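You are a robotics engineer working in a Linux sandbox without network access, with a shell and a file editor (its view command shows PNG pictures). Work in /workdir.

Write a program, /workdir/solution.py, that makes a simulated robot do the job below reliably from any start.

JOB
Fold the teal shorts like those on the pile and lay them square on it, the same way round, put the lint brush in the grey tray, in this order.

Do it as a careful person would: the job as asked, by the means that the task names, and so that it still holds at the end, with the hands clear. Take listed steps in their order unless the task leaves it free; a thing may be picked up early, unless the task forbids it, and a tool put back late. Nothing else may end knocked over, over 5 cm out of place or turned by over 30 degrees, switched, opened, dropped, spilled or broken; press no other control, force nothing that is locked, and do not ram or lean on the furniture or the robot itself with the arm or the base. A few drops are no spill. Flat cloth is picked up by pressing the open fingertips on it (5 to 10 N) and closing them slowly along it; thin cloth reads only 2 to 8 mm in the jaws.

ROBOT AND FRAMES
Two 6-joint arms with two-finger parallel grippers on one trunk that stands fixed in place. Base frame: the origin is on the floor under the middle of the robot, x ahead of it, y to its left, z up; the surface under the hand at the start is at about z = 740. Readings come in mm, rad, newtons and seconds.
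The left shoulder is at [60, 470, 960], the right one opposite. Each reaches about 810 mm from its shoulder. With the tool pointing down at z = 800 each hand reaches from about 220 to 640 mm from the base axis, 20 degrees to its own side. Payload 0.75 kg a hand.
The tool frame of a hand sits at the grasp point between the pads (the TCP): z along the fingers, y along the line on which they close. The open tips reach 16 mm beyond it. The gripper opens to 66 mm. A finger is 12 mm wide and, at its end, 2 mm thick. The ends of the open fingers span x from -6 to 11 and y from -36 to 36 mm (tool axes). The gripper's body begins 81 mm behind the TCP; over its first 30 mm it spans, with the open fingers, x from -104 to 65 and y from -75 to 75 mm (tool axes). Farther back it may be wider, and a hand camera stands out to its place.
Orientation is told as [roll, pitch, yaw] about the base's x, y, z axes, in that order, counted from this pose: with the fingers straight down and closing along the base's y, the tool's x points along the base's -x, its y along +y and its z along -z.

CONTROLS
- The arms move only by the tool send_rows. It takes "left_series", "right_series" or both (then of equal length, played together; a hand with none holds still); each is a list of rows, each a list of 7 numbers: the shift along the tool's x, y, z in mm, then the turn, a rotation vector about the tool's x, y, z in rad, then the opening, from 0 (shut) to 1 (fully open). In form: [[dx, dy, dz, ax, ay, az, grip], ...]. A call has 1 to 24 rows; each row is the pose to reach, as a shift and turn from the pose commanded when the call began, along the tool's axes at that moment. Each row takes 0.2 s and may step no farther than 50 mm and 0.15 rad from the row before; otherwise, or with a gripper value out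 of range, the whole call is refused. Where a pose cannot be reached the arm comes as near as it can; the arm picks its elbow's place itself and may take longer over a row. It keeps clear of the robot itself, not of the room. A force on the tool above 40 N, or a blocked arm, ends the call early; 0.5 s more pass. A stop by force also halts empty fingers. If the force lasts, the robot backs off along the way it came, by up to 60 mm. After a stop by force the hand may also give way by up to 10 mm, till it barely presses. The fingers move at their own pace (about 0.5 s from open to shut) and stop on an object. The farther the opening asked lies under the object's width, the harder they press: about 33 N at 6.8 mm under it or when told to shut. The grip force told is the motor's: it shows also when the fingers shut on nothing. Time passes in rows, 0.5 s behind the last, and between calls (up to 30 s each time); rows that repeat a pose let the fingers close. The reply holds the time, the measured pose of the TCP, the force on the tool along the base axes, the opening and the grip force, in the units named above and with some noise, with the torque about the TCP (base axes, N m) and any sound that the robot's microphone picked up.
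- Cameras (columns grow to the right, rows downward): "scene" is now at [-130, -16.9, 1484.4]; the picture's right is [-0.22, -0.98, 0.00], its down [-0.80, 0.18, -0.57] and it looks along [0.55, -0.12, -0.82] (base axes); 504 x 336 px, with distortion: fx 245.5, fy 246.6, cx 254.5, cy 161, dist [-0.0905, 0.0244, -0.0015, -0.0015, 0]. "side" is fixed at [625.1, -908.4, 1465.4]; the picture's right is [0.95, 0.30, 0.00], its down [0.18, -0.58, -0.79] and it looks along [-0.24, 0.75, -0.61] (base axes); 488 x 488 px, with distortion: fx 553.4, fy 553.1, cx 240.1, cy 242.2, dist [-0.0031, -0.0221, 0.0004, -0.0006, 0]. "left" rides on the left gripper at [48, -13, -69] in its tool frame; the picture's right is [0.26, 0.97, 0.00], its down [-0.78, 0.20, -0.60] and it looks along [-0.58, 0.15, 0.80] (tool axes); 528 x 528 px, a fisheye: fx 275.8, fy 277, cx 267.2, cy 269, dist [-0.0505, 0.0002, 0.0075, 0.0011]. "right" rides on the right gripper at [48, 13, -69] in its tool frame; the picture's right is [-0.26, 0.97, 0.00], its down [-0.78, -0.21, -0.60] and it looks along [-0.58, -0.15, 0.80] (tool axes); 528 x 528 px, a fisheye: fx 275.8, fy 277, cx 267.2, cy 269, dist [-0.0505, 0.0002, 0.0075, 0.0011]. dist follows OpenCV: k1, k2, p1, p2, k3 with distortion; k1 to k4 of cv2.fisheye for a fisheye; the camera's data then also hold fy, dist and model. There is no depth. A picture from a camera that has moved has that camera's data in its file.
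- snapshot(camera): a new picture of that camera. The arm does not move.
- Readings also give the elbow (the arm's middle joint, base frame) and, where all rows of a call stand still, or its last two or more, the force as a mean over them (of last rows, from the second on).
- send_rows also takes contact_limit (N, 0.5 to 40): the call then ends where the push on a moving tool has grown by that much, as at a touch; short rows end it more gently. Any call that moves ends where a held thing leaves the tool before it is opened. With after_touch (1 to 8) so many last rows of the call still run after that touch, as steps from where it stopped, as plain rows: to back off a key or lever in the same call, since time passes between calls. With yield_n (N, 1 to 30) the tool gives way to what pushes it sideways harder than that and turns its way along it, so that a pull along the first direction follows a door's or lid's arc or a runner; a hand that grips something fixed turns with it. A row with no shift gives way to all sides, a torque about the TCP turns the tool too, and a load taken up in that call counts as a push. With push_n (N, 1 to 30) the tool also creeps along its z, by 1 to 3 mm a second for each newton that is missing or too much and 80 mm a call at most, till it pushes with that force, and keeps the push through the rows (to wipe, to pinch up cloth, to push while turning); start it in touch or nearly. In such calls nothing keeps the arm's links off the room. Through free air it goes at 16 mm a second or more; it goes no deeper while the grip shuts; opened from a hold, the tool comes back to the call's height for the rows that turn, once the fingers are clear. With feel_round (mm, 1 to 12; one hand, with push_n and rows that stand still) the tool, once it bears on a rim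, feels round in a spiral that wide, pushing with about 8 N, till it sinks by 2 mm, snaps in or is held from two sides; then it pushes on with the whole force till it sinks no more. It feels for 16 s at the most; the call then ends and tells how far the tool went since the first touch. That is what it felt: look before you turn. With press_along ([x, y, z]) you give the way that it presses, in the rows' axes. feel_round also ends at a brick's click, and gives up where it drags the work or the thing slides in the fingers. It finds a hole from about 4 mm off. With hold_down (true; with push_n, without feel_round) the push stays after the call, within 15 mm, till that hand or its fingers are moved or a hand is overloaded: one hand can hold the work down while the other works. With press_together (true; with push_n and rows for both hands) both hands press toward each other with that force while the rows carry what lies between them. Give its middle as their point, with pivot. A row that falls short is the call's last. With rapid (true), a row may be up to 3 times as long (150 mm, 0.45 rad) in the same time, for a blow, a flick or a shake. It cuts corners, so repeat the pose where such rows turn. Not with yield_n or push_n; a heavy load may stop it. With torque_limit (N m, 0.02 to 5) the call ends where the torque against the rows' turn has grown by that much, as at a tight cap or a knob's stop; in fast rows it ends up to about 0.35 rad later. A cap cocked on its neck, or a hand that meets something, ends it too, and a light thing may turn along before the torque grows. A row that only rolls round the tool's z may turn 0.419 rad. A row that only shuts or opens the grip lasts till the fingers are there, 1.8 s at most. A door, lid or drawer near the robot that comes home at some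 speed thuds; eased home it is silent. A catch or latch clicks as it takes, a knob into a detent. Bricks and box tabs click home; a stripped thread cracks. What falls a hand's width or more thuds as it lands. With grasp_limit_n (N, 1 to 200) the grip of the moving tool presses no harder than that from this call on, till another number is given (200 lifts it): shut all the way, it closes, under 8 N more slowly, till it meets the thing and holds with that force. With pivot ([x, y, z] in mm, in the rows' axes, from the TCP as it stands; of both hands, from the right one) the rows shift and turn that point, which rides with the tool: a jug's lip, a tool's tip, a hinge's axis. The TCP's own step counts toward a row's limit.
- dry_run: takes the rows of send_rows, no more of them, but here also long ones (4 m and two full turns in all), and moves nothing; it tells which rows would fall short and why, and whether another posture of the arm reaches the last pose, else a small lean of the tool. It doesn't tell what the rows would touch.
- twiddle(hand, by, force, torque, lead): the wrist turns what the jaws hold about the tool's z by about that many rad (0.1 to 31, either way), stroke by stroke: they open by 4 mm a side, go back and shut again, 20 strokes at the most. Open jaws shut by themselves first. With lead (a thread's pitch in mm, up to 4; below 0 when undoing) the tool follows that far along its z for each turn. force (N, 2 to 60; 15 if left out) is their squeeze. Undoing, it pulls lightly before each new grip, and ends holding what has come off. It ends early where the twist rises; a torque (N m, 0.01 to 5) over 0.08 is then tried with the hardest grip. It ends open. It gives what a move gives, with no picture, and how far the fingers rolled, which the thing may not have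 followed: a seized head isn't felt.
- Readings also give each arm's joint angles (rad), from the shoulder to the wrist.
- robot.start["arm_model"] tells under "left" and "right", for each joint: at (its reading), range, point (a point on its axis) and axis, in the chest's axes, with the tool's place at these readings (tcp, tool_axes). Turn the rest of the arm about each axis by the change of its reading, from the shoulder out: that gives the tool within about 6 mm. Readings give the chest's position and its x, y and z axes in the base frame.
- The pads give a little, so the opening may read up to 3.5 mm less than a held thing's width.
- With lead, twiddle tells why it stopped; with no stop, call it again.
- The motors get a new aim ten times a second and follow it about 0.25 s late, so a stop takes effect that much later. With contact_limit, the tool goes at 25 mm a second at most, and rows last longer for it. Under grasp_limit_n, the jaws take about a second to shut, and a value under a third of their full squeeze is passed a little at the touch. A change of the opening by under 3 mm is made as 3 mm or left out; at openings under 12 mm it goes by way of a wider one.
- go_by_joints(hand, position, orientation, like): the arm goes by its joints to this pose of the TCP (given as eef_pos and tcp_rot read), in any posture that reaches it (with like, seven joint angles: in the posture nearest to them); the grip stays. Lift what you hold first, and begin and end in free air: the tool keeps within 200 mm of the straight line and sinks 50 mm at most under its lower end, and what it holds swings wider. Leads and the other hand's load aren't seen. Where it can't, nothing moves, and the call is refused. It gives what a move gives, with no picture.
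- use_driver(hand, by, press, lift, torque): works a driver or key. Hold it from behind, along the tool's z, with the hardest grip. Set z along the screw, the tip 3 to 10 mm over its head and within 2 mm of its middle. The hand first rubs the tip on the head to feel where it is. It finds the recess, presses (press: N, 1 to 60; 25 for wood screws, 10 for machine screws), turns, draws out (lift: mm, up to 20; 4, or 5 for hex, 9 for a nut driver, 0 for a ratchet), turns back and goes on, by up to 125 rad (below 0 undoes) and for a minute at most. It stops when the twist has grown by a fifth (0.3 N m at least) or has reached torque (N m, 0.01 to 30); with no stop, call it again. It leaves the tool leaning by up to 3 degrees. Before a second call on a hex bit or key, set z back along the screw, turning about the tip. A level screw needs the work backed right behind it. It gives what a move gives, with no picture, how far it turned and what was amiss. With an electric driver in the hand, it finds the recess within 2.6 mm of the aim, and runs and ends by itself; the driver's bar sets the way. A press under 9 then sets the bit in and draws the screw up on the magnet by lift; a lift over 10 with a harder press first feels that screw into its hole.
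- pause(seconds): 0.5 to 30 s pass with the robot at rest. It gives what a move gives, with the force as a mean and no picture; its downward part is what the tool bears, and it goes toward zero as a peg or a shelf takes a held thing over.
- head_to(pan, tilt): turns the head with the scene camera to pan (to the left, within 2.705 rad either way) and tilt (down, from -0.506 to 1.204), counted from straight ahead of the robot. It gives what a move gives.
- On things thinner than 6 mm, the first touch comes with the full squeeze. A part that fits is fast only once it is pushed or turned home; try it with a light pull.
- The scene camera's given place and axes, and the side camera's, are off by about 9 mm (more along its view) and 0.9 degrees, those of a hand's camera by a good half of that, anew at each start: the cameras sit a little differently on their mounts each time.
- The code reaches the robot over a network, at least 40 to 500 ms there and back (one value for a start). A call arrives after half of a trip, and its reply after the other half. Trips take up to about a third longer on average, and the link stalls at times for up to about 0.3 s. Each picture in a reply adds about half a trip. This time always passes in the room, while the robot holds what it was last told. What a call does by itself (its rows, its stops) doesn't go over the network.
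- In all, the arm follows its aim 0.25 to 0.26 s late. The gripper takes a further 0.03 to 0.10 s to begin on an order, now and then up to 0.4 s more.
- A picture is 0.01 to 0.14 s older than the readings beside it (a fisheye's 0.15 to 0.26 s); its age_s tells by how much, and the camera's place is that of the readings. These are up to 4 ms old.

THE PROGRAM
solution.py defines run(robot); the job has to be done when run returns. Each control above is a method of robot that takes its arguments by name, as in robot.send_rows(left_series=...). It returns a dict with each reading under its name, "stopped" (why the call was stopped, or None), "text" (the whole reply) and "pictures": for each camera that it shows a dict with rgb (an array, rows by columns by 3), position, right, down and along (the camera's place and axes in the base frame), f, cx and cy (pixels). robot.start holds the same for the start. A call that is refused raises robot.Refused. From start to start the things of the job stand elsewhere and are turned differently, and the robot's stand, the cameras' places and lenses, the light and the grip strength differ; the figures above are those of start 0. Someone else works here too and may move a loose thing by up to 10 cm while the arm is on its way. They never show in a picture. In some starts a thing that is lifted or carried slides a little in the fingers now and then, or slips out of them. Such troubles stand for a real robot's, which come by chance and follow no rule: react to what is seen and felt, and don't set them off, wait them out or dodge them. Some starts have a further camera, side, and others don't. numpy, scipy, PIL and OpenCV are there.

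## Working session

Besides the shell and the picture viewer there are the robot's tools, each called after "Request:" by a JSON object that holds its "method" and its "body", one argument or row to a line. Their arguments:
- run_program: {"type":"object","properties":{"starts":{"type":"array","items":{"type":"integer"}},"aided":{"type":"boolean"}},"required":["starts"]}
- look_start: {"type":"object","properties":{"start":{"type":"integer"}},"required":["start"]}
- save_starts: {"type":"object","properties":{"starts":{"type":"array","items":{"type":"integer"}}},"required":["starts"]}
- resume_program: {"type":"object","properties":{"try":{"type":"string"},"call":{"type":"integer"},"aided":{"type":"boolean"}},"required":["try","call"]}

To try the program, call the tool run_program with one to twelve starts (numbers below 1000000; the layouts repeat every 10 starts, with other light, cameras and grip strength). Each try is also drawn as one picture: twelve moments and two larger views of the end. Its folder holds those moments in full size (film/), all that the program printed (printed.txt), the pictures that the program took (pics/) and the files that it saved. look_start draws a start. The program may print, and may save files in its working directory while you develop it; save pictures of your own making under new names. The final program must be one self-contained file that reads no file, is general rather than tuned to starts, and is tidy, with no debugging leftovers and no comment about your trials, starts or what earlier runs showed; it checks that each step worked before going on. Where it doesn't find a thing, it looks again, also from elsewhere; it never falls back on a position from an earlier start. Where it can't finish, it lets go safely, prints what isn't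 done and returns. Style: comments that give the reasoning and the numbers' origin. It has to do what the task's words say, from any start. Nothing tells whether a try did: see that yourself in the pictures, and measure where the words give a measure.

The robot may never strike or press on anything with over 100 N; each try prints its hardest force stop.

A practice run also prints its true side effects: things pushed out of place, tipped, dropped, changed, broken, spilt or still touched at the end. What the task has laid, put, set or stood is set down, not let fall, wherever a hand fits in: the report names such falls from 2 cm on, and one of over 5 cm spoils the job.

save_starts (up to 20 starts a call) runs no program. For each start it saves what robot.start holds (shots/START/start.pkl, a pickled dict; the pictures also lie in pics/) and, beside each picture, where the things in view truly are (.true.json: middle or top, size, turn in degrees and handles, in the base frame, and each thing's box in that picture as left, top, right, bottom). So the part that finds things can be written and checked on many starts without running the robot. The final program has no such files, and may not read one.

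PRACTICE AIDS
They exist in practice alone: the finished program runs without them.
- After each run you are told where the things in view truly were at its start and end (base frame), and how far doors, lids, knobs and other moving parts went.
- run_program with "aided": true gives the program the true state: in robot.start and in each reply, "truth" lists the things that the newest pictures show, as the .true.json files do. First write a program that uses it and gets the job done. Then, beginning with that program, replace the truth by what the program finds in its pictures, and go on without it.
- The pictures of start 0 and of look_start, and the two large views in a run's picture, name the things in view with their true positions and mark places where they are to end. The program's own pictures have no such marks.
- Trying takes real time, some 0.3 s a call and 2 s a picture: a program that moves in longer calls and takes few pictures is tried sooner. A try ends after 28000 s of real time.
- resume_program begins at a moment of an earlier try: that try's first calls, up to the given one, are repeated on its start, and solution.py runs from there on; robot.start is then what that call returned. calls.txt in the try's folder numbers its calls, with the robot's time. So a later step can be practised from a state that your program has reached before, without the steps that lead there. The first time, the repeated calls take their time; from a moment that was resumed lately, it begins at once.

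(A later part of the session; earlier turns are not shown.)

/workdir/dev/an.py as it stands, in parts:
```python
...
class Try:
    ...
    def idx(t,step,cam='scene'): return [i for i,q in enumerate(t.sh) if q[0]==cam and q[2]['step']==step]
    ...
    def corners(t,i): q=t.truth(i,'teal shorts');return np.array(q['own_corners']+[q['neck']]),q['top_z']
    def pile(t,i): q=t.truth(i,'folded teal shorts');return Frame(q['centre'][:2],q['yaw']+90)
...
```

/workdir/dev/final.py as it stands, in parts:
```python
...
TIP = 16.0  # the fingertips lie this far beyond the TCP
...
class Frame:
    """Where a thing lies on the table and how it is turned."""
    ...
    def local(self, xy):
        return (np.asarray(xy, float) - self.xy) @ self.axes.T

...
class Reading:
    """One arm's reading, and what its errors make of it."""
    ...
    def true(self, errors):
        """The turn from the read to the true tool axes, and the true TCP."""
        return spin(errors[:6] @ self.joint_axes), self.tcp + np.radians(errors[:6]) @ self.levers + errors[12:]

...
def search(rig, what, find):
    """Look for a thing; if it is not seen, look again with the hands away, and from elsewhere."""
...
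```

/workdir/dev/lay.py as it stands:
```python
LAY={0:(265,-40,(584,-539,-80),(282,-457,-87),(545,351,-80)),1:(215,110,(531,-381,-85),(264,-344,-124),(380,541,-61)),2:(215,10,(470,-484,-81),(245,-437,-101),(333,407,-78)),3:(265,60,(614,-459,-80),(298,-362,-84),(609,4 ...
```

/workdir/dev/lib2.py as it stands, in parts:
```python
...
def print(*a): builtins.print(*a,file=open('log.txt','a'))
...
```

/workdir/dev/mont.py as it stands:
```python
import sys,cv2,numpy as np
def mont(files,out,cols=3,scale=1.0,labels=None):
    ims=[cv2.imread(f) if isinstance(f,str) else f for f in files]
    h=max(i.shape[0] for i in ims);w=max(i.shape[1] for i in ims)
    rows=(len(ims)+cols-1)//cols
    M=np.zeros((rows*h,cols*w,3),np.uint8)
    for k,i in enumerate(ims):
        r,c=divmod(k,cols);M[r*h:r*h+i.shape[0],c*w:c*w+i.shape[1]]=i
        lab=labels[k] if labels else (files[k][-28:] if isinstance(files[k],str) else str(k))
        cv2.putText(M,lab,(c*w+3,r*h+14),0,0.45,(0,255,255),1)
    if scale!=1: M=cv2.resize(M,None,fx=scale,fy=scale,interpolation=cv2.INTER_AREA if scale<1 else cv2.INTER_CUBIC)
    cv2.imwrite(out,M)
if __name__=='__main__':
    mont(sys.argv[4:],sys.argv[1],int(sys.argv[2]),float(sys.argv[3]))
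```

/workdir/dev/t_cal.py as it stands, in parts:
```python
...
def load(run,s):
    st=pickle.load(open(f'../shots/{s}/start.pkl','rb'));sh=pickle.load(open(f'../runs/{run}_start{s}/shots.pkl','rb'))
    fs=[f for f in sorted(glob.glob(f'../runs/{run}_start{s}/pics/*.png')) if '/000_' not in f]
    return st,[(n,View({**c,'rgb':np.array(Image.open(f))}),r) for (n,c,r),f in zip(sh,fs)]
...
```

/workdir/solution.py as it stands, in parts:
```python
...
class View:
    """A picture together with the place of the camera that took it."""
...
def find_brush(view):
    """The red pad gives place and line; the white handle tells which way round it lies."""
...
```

View /tmp/a.png

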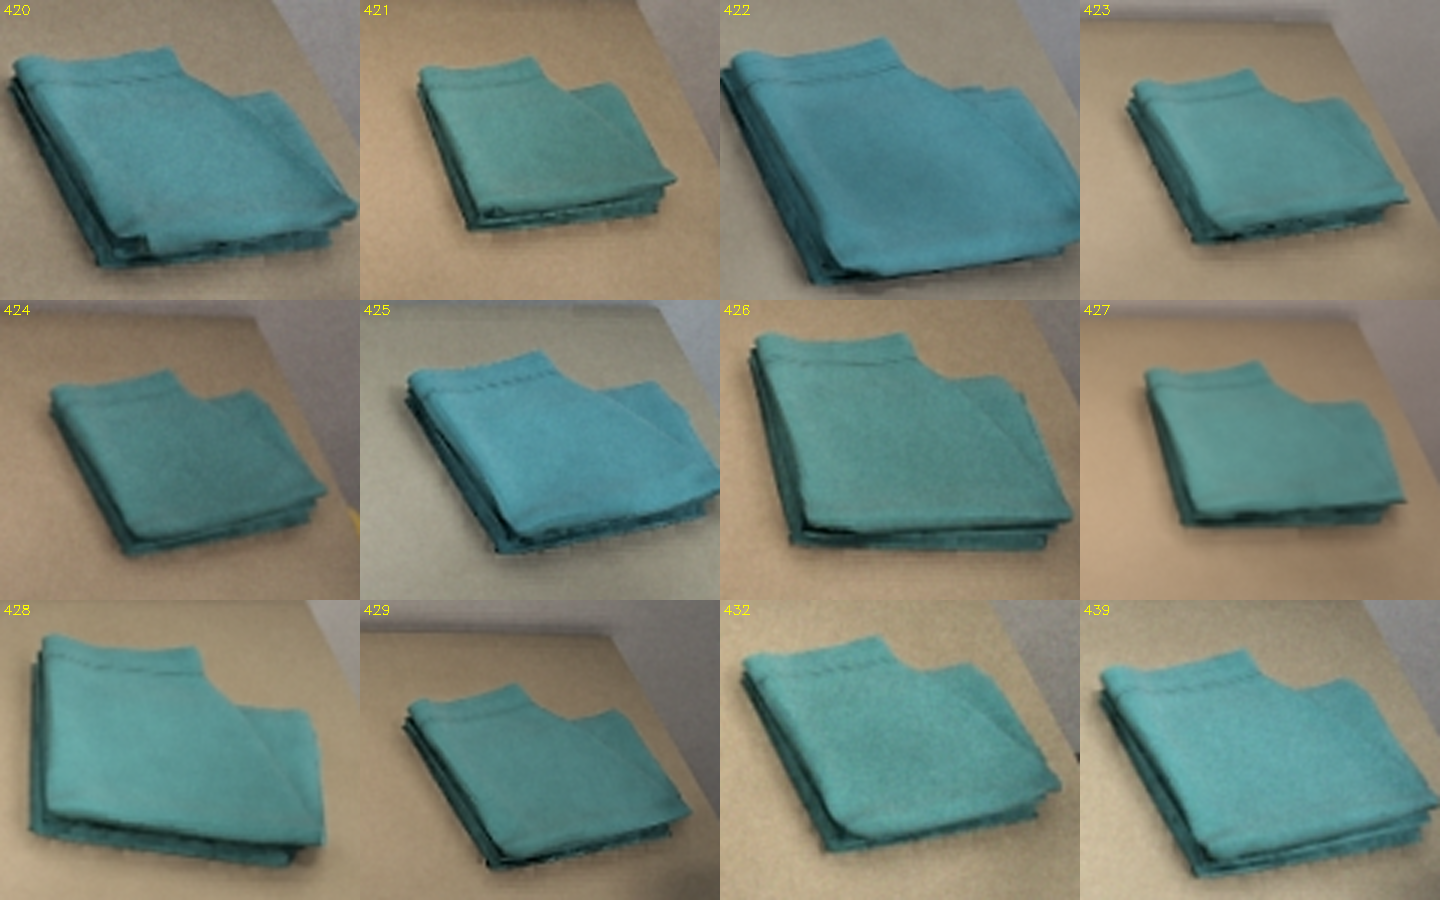

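```bash
cd /workdir/dev; cat > q23.py <<'E'
from an import *
import re
AM={}
def tip(t,i,h):
    r=t.sh[i][2];R=Reading(r,h,pickle.load(open(f'/workdir/shots/{t.s%10}/start.pkl','rb'))['arm_model'][h]);turn,tcp=R.true(r['errors'][h]);return tcp+TIP*(turn@R.axes)[:,2]
for run in sys.argv[1:]:
  for d in sorted(glob.glob(f'/workdir/runs/{run}_start*'),key=lambda d:int(d.split('start')[1])):
    s=int(d.split("start")[1]);t=Try(run,s);n=len(t.sh)-1
    est=[float(x) for x in re.findall(r'-?\d+\.?\d*',[l for l in t.log if l.startswith('> lay_on_pile')][0])]
    a,b=t.idx('lay_on_pile')[:2];P=t.pile(b);E=Frame(est[:2],est[2])
    k=[i for i,l in enumerate(t.log) if l.startswith('< lay_on_pile')][0]
    tips=[np.array(re.search(r'\] [lr] \d+ +\[(.*?)\]',l).group(1).split(),float) for l in t.log[k-6:k-4]]
    C1=P.local(t.corners(b+1)[0][:,:2]);C2=t.pile(n).local(t.corners(n)[0][:,:2])
    w=[l for l in t.log if l.startswith('WAIST')][0]
    # waist truth after the pinch, measured from the left/right tips (as read)
    Ca=t.corners(a)[0];l,r=tip(t,a,'left'),tip(t,a,'right')
    print(s,'pile est err',P.local(E.xy),round(E.yaw-P.yaw,1),'| tips',P.local(tips[0][:2])[0].round(),P.local(tips[1][:2])[0].round(),'| laid',C1[:,0],'end',C2[:,0],'| pinch Rw-r %.0f neck-l %.0f'%(Ca[2,0]-r[0],Ca[4,0]-l[0]),w)
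E
python q23.py 037 033; for s in 421 425 427 429 439; do echo == $s; tail -n 150 ../runs/043_start$s/calls.txt | awk '{printf "%s ", ($4=="send_rows"?".":$4=="snapshot"?"S":$4=="pause"?"p":$4)}' | tr -d ' '; echo; done
```

```text
340 pile est err [ 4. -7.] 0.1 | tips -104.0 -105.0 | laid [ 31.  68. 132. 127. 130.] end [ 32.  68. 133. 128. 132.] | pinch Rw-r 231 neck-l 233 WAIST [-11.9  -1.9] -0.4
341 pile est err [-6. -5.] 0.3 | tips -126.0 -125.0 | laid [ 24.  52. 134. 130. 133.] end [ 24.  53. 135. 131. 133.] | pinch Rw-r 253 neck-l 255 WAIST [ 0.3 -4.4] -0.4
342 pile est err [ 4. -6.] 0.4 | tips -115.0 -114.0 | laid [ 12.  43. 132. 126. 129.] end [ 10.  40. 130. 124. 126.] | pinch Rw-r 245 neck-l 246 WAIST [0.3 0.6] -0.5
343 pile est err [ 1. -7.] 0.4 | tips -113.0 -120.0 | laid [ 21.  55. 142. 131. 134.] end [ 21.  55. 143. 132. 137.] | pinch Rw-r 255 neck-l 247 WAIST [ 1.3 10.3] -0.2
344 pile est err [-1. -7.] -0.3 | tips -119.0 -121.0 | laid [ 29.  67. 135. 132. 130.] end [ 30.  68. 136. 133. 132.] | pinch Rw-r 248 neck-l 247 WAIST [1.8 2.3] -0.4
345 pile est err [ 7. -8.] 0.1 | tips -107.0 -114.0 | laid [ 14.  47. 138. 126. 135.] end [ 18.  51. 141. 130. 140.] | pinch Rw-r 251 neck-l 242 WAIST [1.6 5.3] -0.2
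346 pile est err [ 9. -5.] -0.2 | tips -109.0 -116.0 | laid [ 30.  61. 138. 130. 128.] end [ 31.  62. 139. 130. 127.] | pinch Rw-r 245 neck-l 238 WAIST [ 3.2 10.3] 0.1
347 pile est err [ 8. -2.] 0.0 | tips -109.0 -117.0 | laid [ 11.  61. 140. 129. 131.] end [ 16.  66. 144. 135. 135.] | pinch Rw-r 251 neck-l 240 WAIST [ 4.5 10.5] 0.1
348 pile est err [ 3. -5.] -1.1 | tips -114.0 -121.0 | laid [ 34.  61. 127. 127. 130.] end [ 36.  62. 129. 129. 132.] | pinch Rw-r 247 neck-l 246 WAIST [3.4 0.9] -0.5
349 pile est err [ 0. -9.] -0.2 | tips -118.0 -120.0 | laid [ 20.  50. 135. 129. 135.] end [ 21.  53. 137. 130. 135.] | pinch Rw-r 248 neck-l 250 WAIST [ 1.3 -6.1] -0.3
352 pile est err [ 9. -2.] 0.7 | tips -110.0 -106.0 | laid [ 29.  64. 140. 124. 132.] end [ 28.  61. 139. 123. 132.] | pinch Rw-r 242 neck-l 242 WAIST [-1.4 -5.3] -0.8
358 pile est err [-2. -9.] 0.1 | tips -120.0 -123.0 | laid [ 38.  66. 129. 126. 127.] end [ 41.  69. 130. 128. 126.] | pinch Rw-r 249 neck-l 248 WAIST [0.2 1.9] -0.6
318 pile est err [-1. -5.] -0.5 | tips -112.0 -119.0 | laid [ 16.  48. 134. 134. 136.] end [ 17.  49. 130. 116. 133.] | pinch Rw-r 253 neck-l 249 WAIST [-3.5  6.7] -0.7
320 pile est err [ 1. -8.] -0.2 | tips -113.0 -120.0 | laid [-12.  62. 143. 131. 136.] end [-11.  62. 143. 132. 135.] | pinch Rw-r 254 neck-l 245 WAIST [1.2 7. ] 0.2
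321 pile est err [ -4. -13.] 0.1 | tips -121.0 -121.0 | laid [ 26.  73. 148. 133. 135.] end [ 24.  71. 147. 133. 136.] | pinch Rw-r 254 neck-l 252 WAIST [-0.7 -3.6] -1.0
322 pile est err [-0. -3.] 1.0 | tips -121.0 -119.0 | laid [-26.  29. 138. 122. 125.] end [-27.  27. 137. 122. 126.] | pinch Rw-r 258 neck-l 251 WAIST [0.2 1.6] -1.0
323 pile est err [-1. -3.] 0.1 | tips -114.0 -116.0 | laid [ 19.  58. 141. 128. 136.] end [ 20.  59. 141. 129. 135.] | pinch Rw-r 254 neck-l 254 WAIST [-2.5 -2.9] -1.8
324 pile est err [ 1. -8.] 0.7 | tips -116.0 -120.0 | laid [ 21.  56. 145. 135. 136.] end [ 22.  56. 146. 137. 137.] | pinch Rw-r 261 neck-l 252 WAIST [2.4 7.3] -0.1
325 pile est err [ 5. -8.] 0.0 | tips -112.0 -117.0 | laid [  6.  46. 142. 127. 130.] end [  7.  46. 143. 128. 131.] | pinch Rw-r 249 neck-l 244 WAIST [2.9 2.4] -0.4
326 pile est err [ 9. -0.] 0.8 | tips -107.0 -112.0 | laid [ 19.  68. 143. 135. 128.] end [ 19.  67. 144. 135. 130.] | pinch Rw-r 250 neck-l 234 WAIST [ 0.6 12.9] -0.0
327 pile est err [9. 3.] 1.5 | tips -114.0 -111.0 | laid [ 19.  61. 137. 127. 121.] end [ 20.  61. 137. 129. 122.] | pinch Rw-r 252 neck-l 243 WAIST [3.  7.6] -0.2
328 pile est err [-1. -6.] 0.7 | tips -119.0 -118.0 | laid [ 11.  50. 134. 133. 129.] end [ 12.  51. 135. 133. 129.] | pinch Rw-r 251 neck-l 249 WAIST [-2.5  1.3] -0.4
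329 pile est err [ 1. -4.] -0.1 | tips -117.0 -115.0 | laid [ 29.  52. 137. 130. 136.] end [ 31.  54. 138. 131. 136.] | pinch Rw-r 249 neck-l 253 WAIST [ -1.3 -10.3] -1.0
332 pile est err [11. -7.] 0.3 | tips -107.0 -109.0 | laid [ -3.  51. 139. 131. 132.] end [ -4.  50. 139. 130. 132.] | pinch Rw-r 244 neck-l 239 WAIST [1.2 2.2] -0.2
== 421
.SSSS..................S...........S..........S........SS.S..........S..S........SS.....SSSS..pS..pS.....SS..pS.pS...........SS..pS..pS.............SS
== 425
.....S.S...SSSS..pS.pS...........S....................SS.S.............S..S........SS.....SS.....SS.....SSSS..pS.pS............SS..pS.pS............SS
== 427
.........S.S...SSSS..pS.pS...........S..................SS.S..........S..S........SS.......SS......SSSS..pS.pS............SS..pS...pS...............SS
== 429
.S.S.........S.S...SSSS....................SS.S........S..S........SS.....SS.....SS.....SSSS..pS.pS..pS..pS..pS..pS...........SS..pS.pS.............SS
== 439
.....S.S...SSSS......................SS.S..........S..S........SS.....SS.....SS.....SSSS..pS.pS..............SS..pS.pS......SS..pS...pS.............SS
```

```bash
cd /workdir/dev; tail -n 44 ../runs/043_start439/calls.txt | head -22 | tr '\n' ';'; echo; python - <<'E'
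from an import *
import json
for s in (439,429):
    d=f'/workdir/runs/043_start{s}/pics/'
    fs=sorted(glob.glob(d+'*.png'))
    for f in fs[-22:]:
        if 'scene' in f:
            b=find_brush(View({**json.load(open(f[:-3]+'json')),'rgb':np.array(Image.open(f))}));print(s,f[-13:-4],None if b is None else (b.xy,round(b.yaw)))
L=sorted(glob.glob('/workdir/runs/043_start439/pics/*_left.png'))[-4:];R=sorted(glob.glob('/workdir/runs/043_start429/pics/*_right.png'))[-6:][:4]
mont([cv2.imread(f) for f in L+R],'/tmp/a.png',4,.6,[f[-22:-18]+f[-13:-4] for f in L+R])
E
awk 'length>125 {print FILENAME": "FNR": "length}' ../solution.py; grep -nE "open\(|truth|pickle|import " ../solution.py
```

```text
153 232.7 s send_rows;154 233.9 s send_rows;155 237.7 s send_rows;156 237.8 s snapshot;157 237.9 s snapshot;158 242.1 s send_rows;159 242.9 s send_rows;160 244.0 s pause;161 244.1 s snapshot;162 245.2 s send_rows;163 246.3 s pause;164 246.4 s snapshot;165 248.3 s send_rows;166 249.8 s send_rows;167 251.7 s send_rows;168 252.9 s send_rows;169 256.7 s send_rows;170 257.7 s send_rows;171 257.8 s snapshot;172 257.9 s snapshot;173 262.2 s send_rows;174 263.0 s send_rows;
439 130_scene (array([ 282., -493.]), -76)
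439 131_scene (array([ 282., -493.]), -76)
439 138_scene (array([ 282., -493.]), -76)
439 139_scene (array([ 282., -493.]), -76)
439 146_scene (array([ 282., -493.]), -76)
439 147_scene (array([ 282., -493.]), -76)
439 153_scene (array([ 282., -493.]), -76)
439 154_scene (array([ 282., -493.]), -76)
439 155_scene (array([ 282., -493.]), -76)
439 156_scene (array([ 282., -493.]), -76)
439 180_scene (array([338.,  -6.]), -179)
439 181_scene (array([339.,  -6.]), -179)
439 196_scene (array([335.,   5.]), 179)
439 197_scene (array([334.,   5.]), 179)
439 222_scene (array([391., 438.]), -177)
439 223_scene (array([391., 439.]), -178)
429 129_scene (array([ 253., -491.]), -76)
429 130_scene (array([ 253., -491.]), -77)
429 137_scene (array([ 253., -491.]), -77)
429 138_scene (array([ 253., -491.]), -77)
429 145_scene (array([ 253., -491.]), -77)
429 146_scene (array([ 253., -491.]), -77)
429 152_scene (array([ 253., -491.]), -77)
429 153_scene (array([ 253., -491.]), -76)
429 154_scene (array([ 253., -491.]), -76)
429 155_scene (array([ 253., -491.]), -76)
429 193_scene (array([314.,  -3.]), 180)
429 194_scene (array([314.,  -4.]), -180)
429 217_scene (array([368., 452.]), -179)
429 218_scene (array([368., 452.]), 180)
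../solution.py: 1043: 126
11:import copy
12:from collections import namedtuple
13:from contextlib import suppress
15:import cv2
16:import numpy as np
17:from scipy.ndimage import map_coordinates
18:from scipy.optimize import least_squares
19:from scipy.spatial.transform import Rotation
```

View /tmp/a.png

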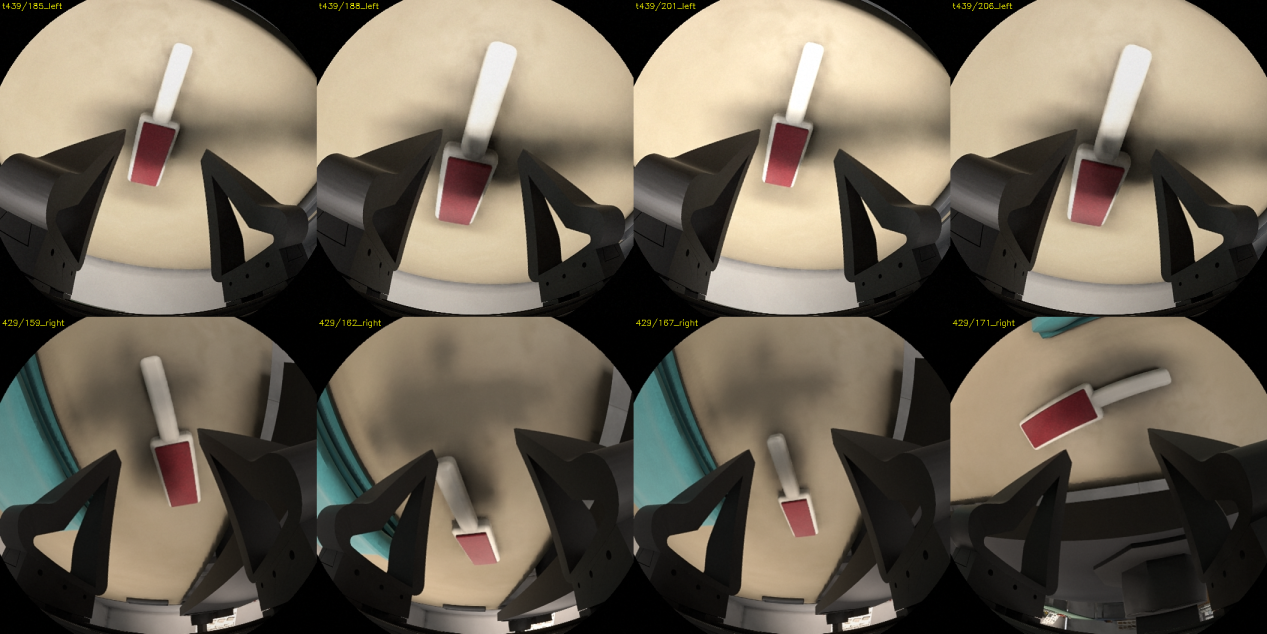

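```bash
cd /workdir; cmp solution.py dev/clean_043.py && echo same; wc -l solution.py; python3 -m py_compile solution.py && echo compiles; grep -nE "open\(|pickle|np\.load|imread|imwrite|truth|np\.save" solution.py || echo "no file access or truth use"
```

```text
same
1214 solution.py
compiles
no file access or truth use
```

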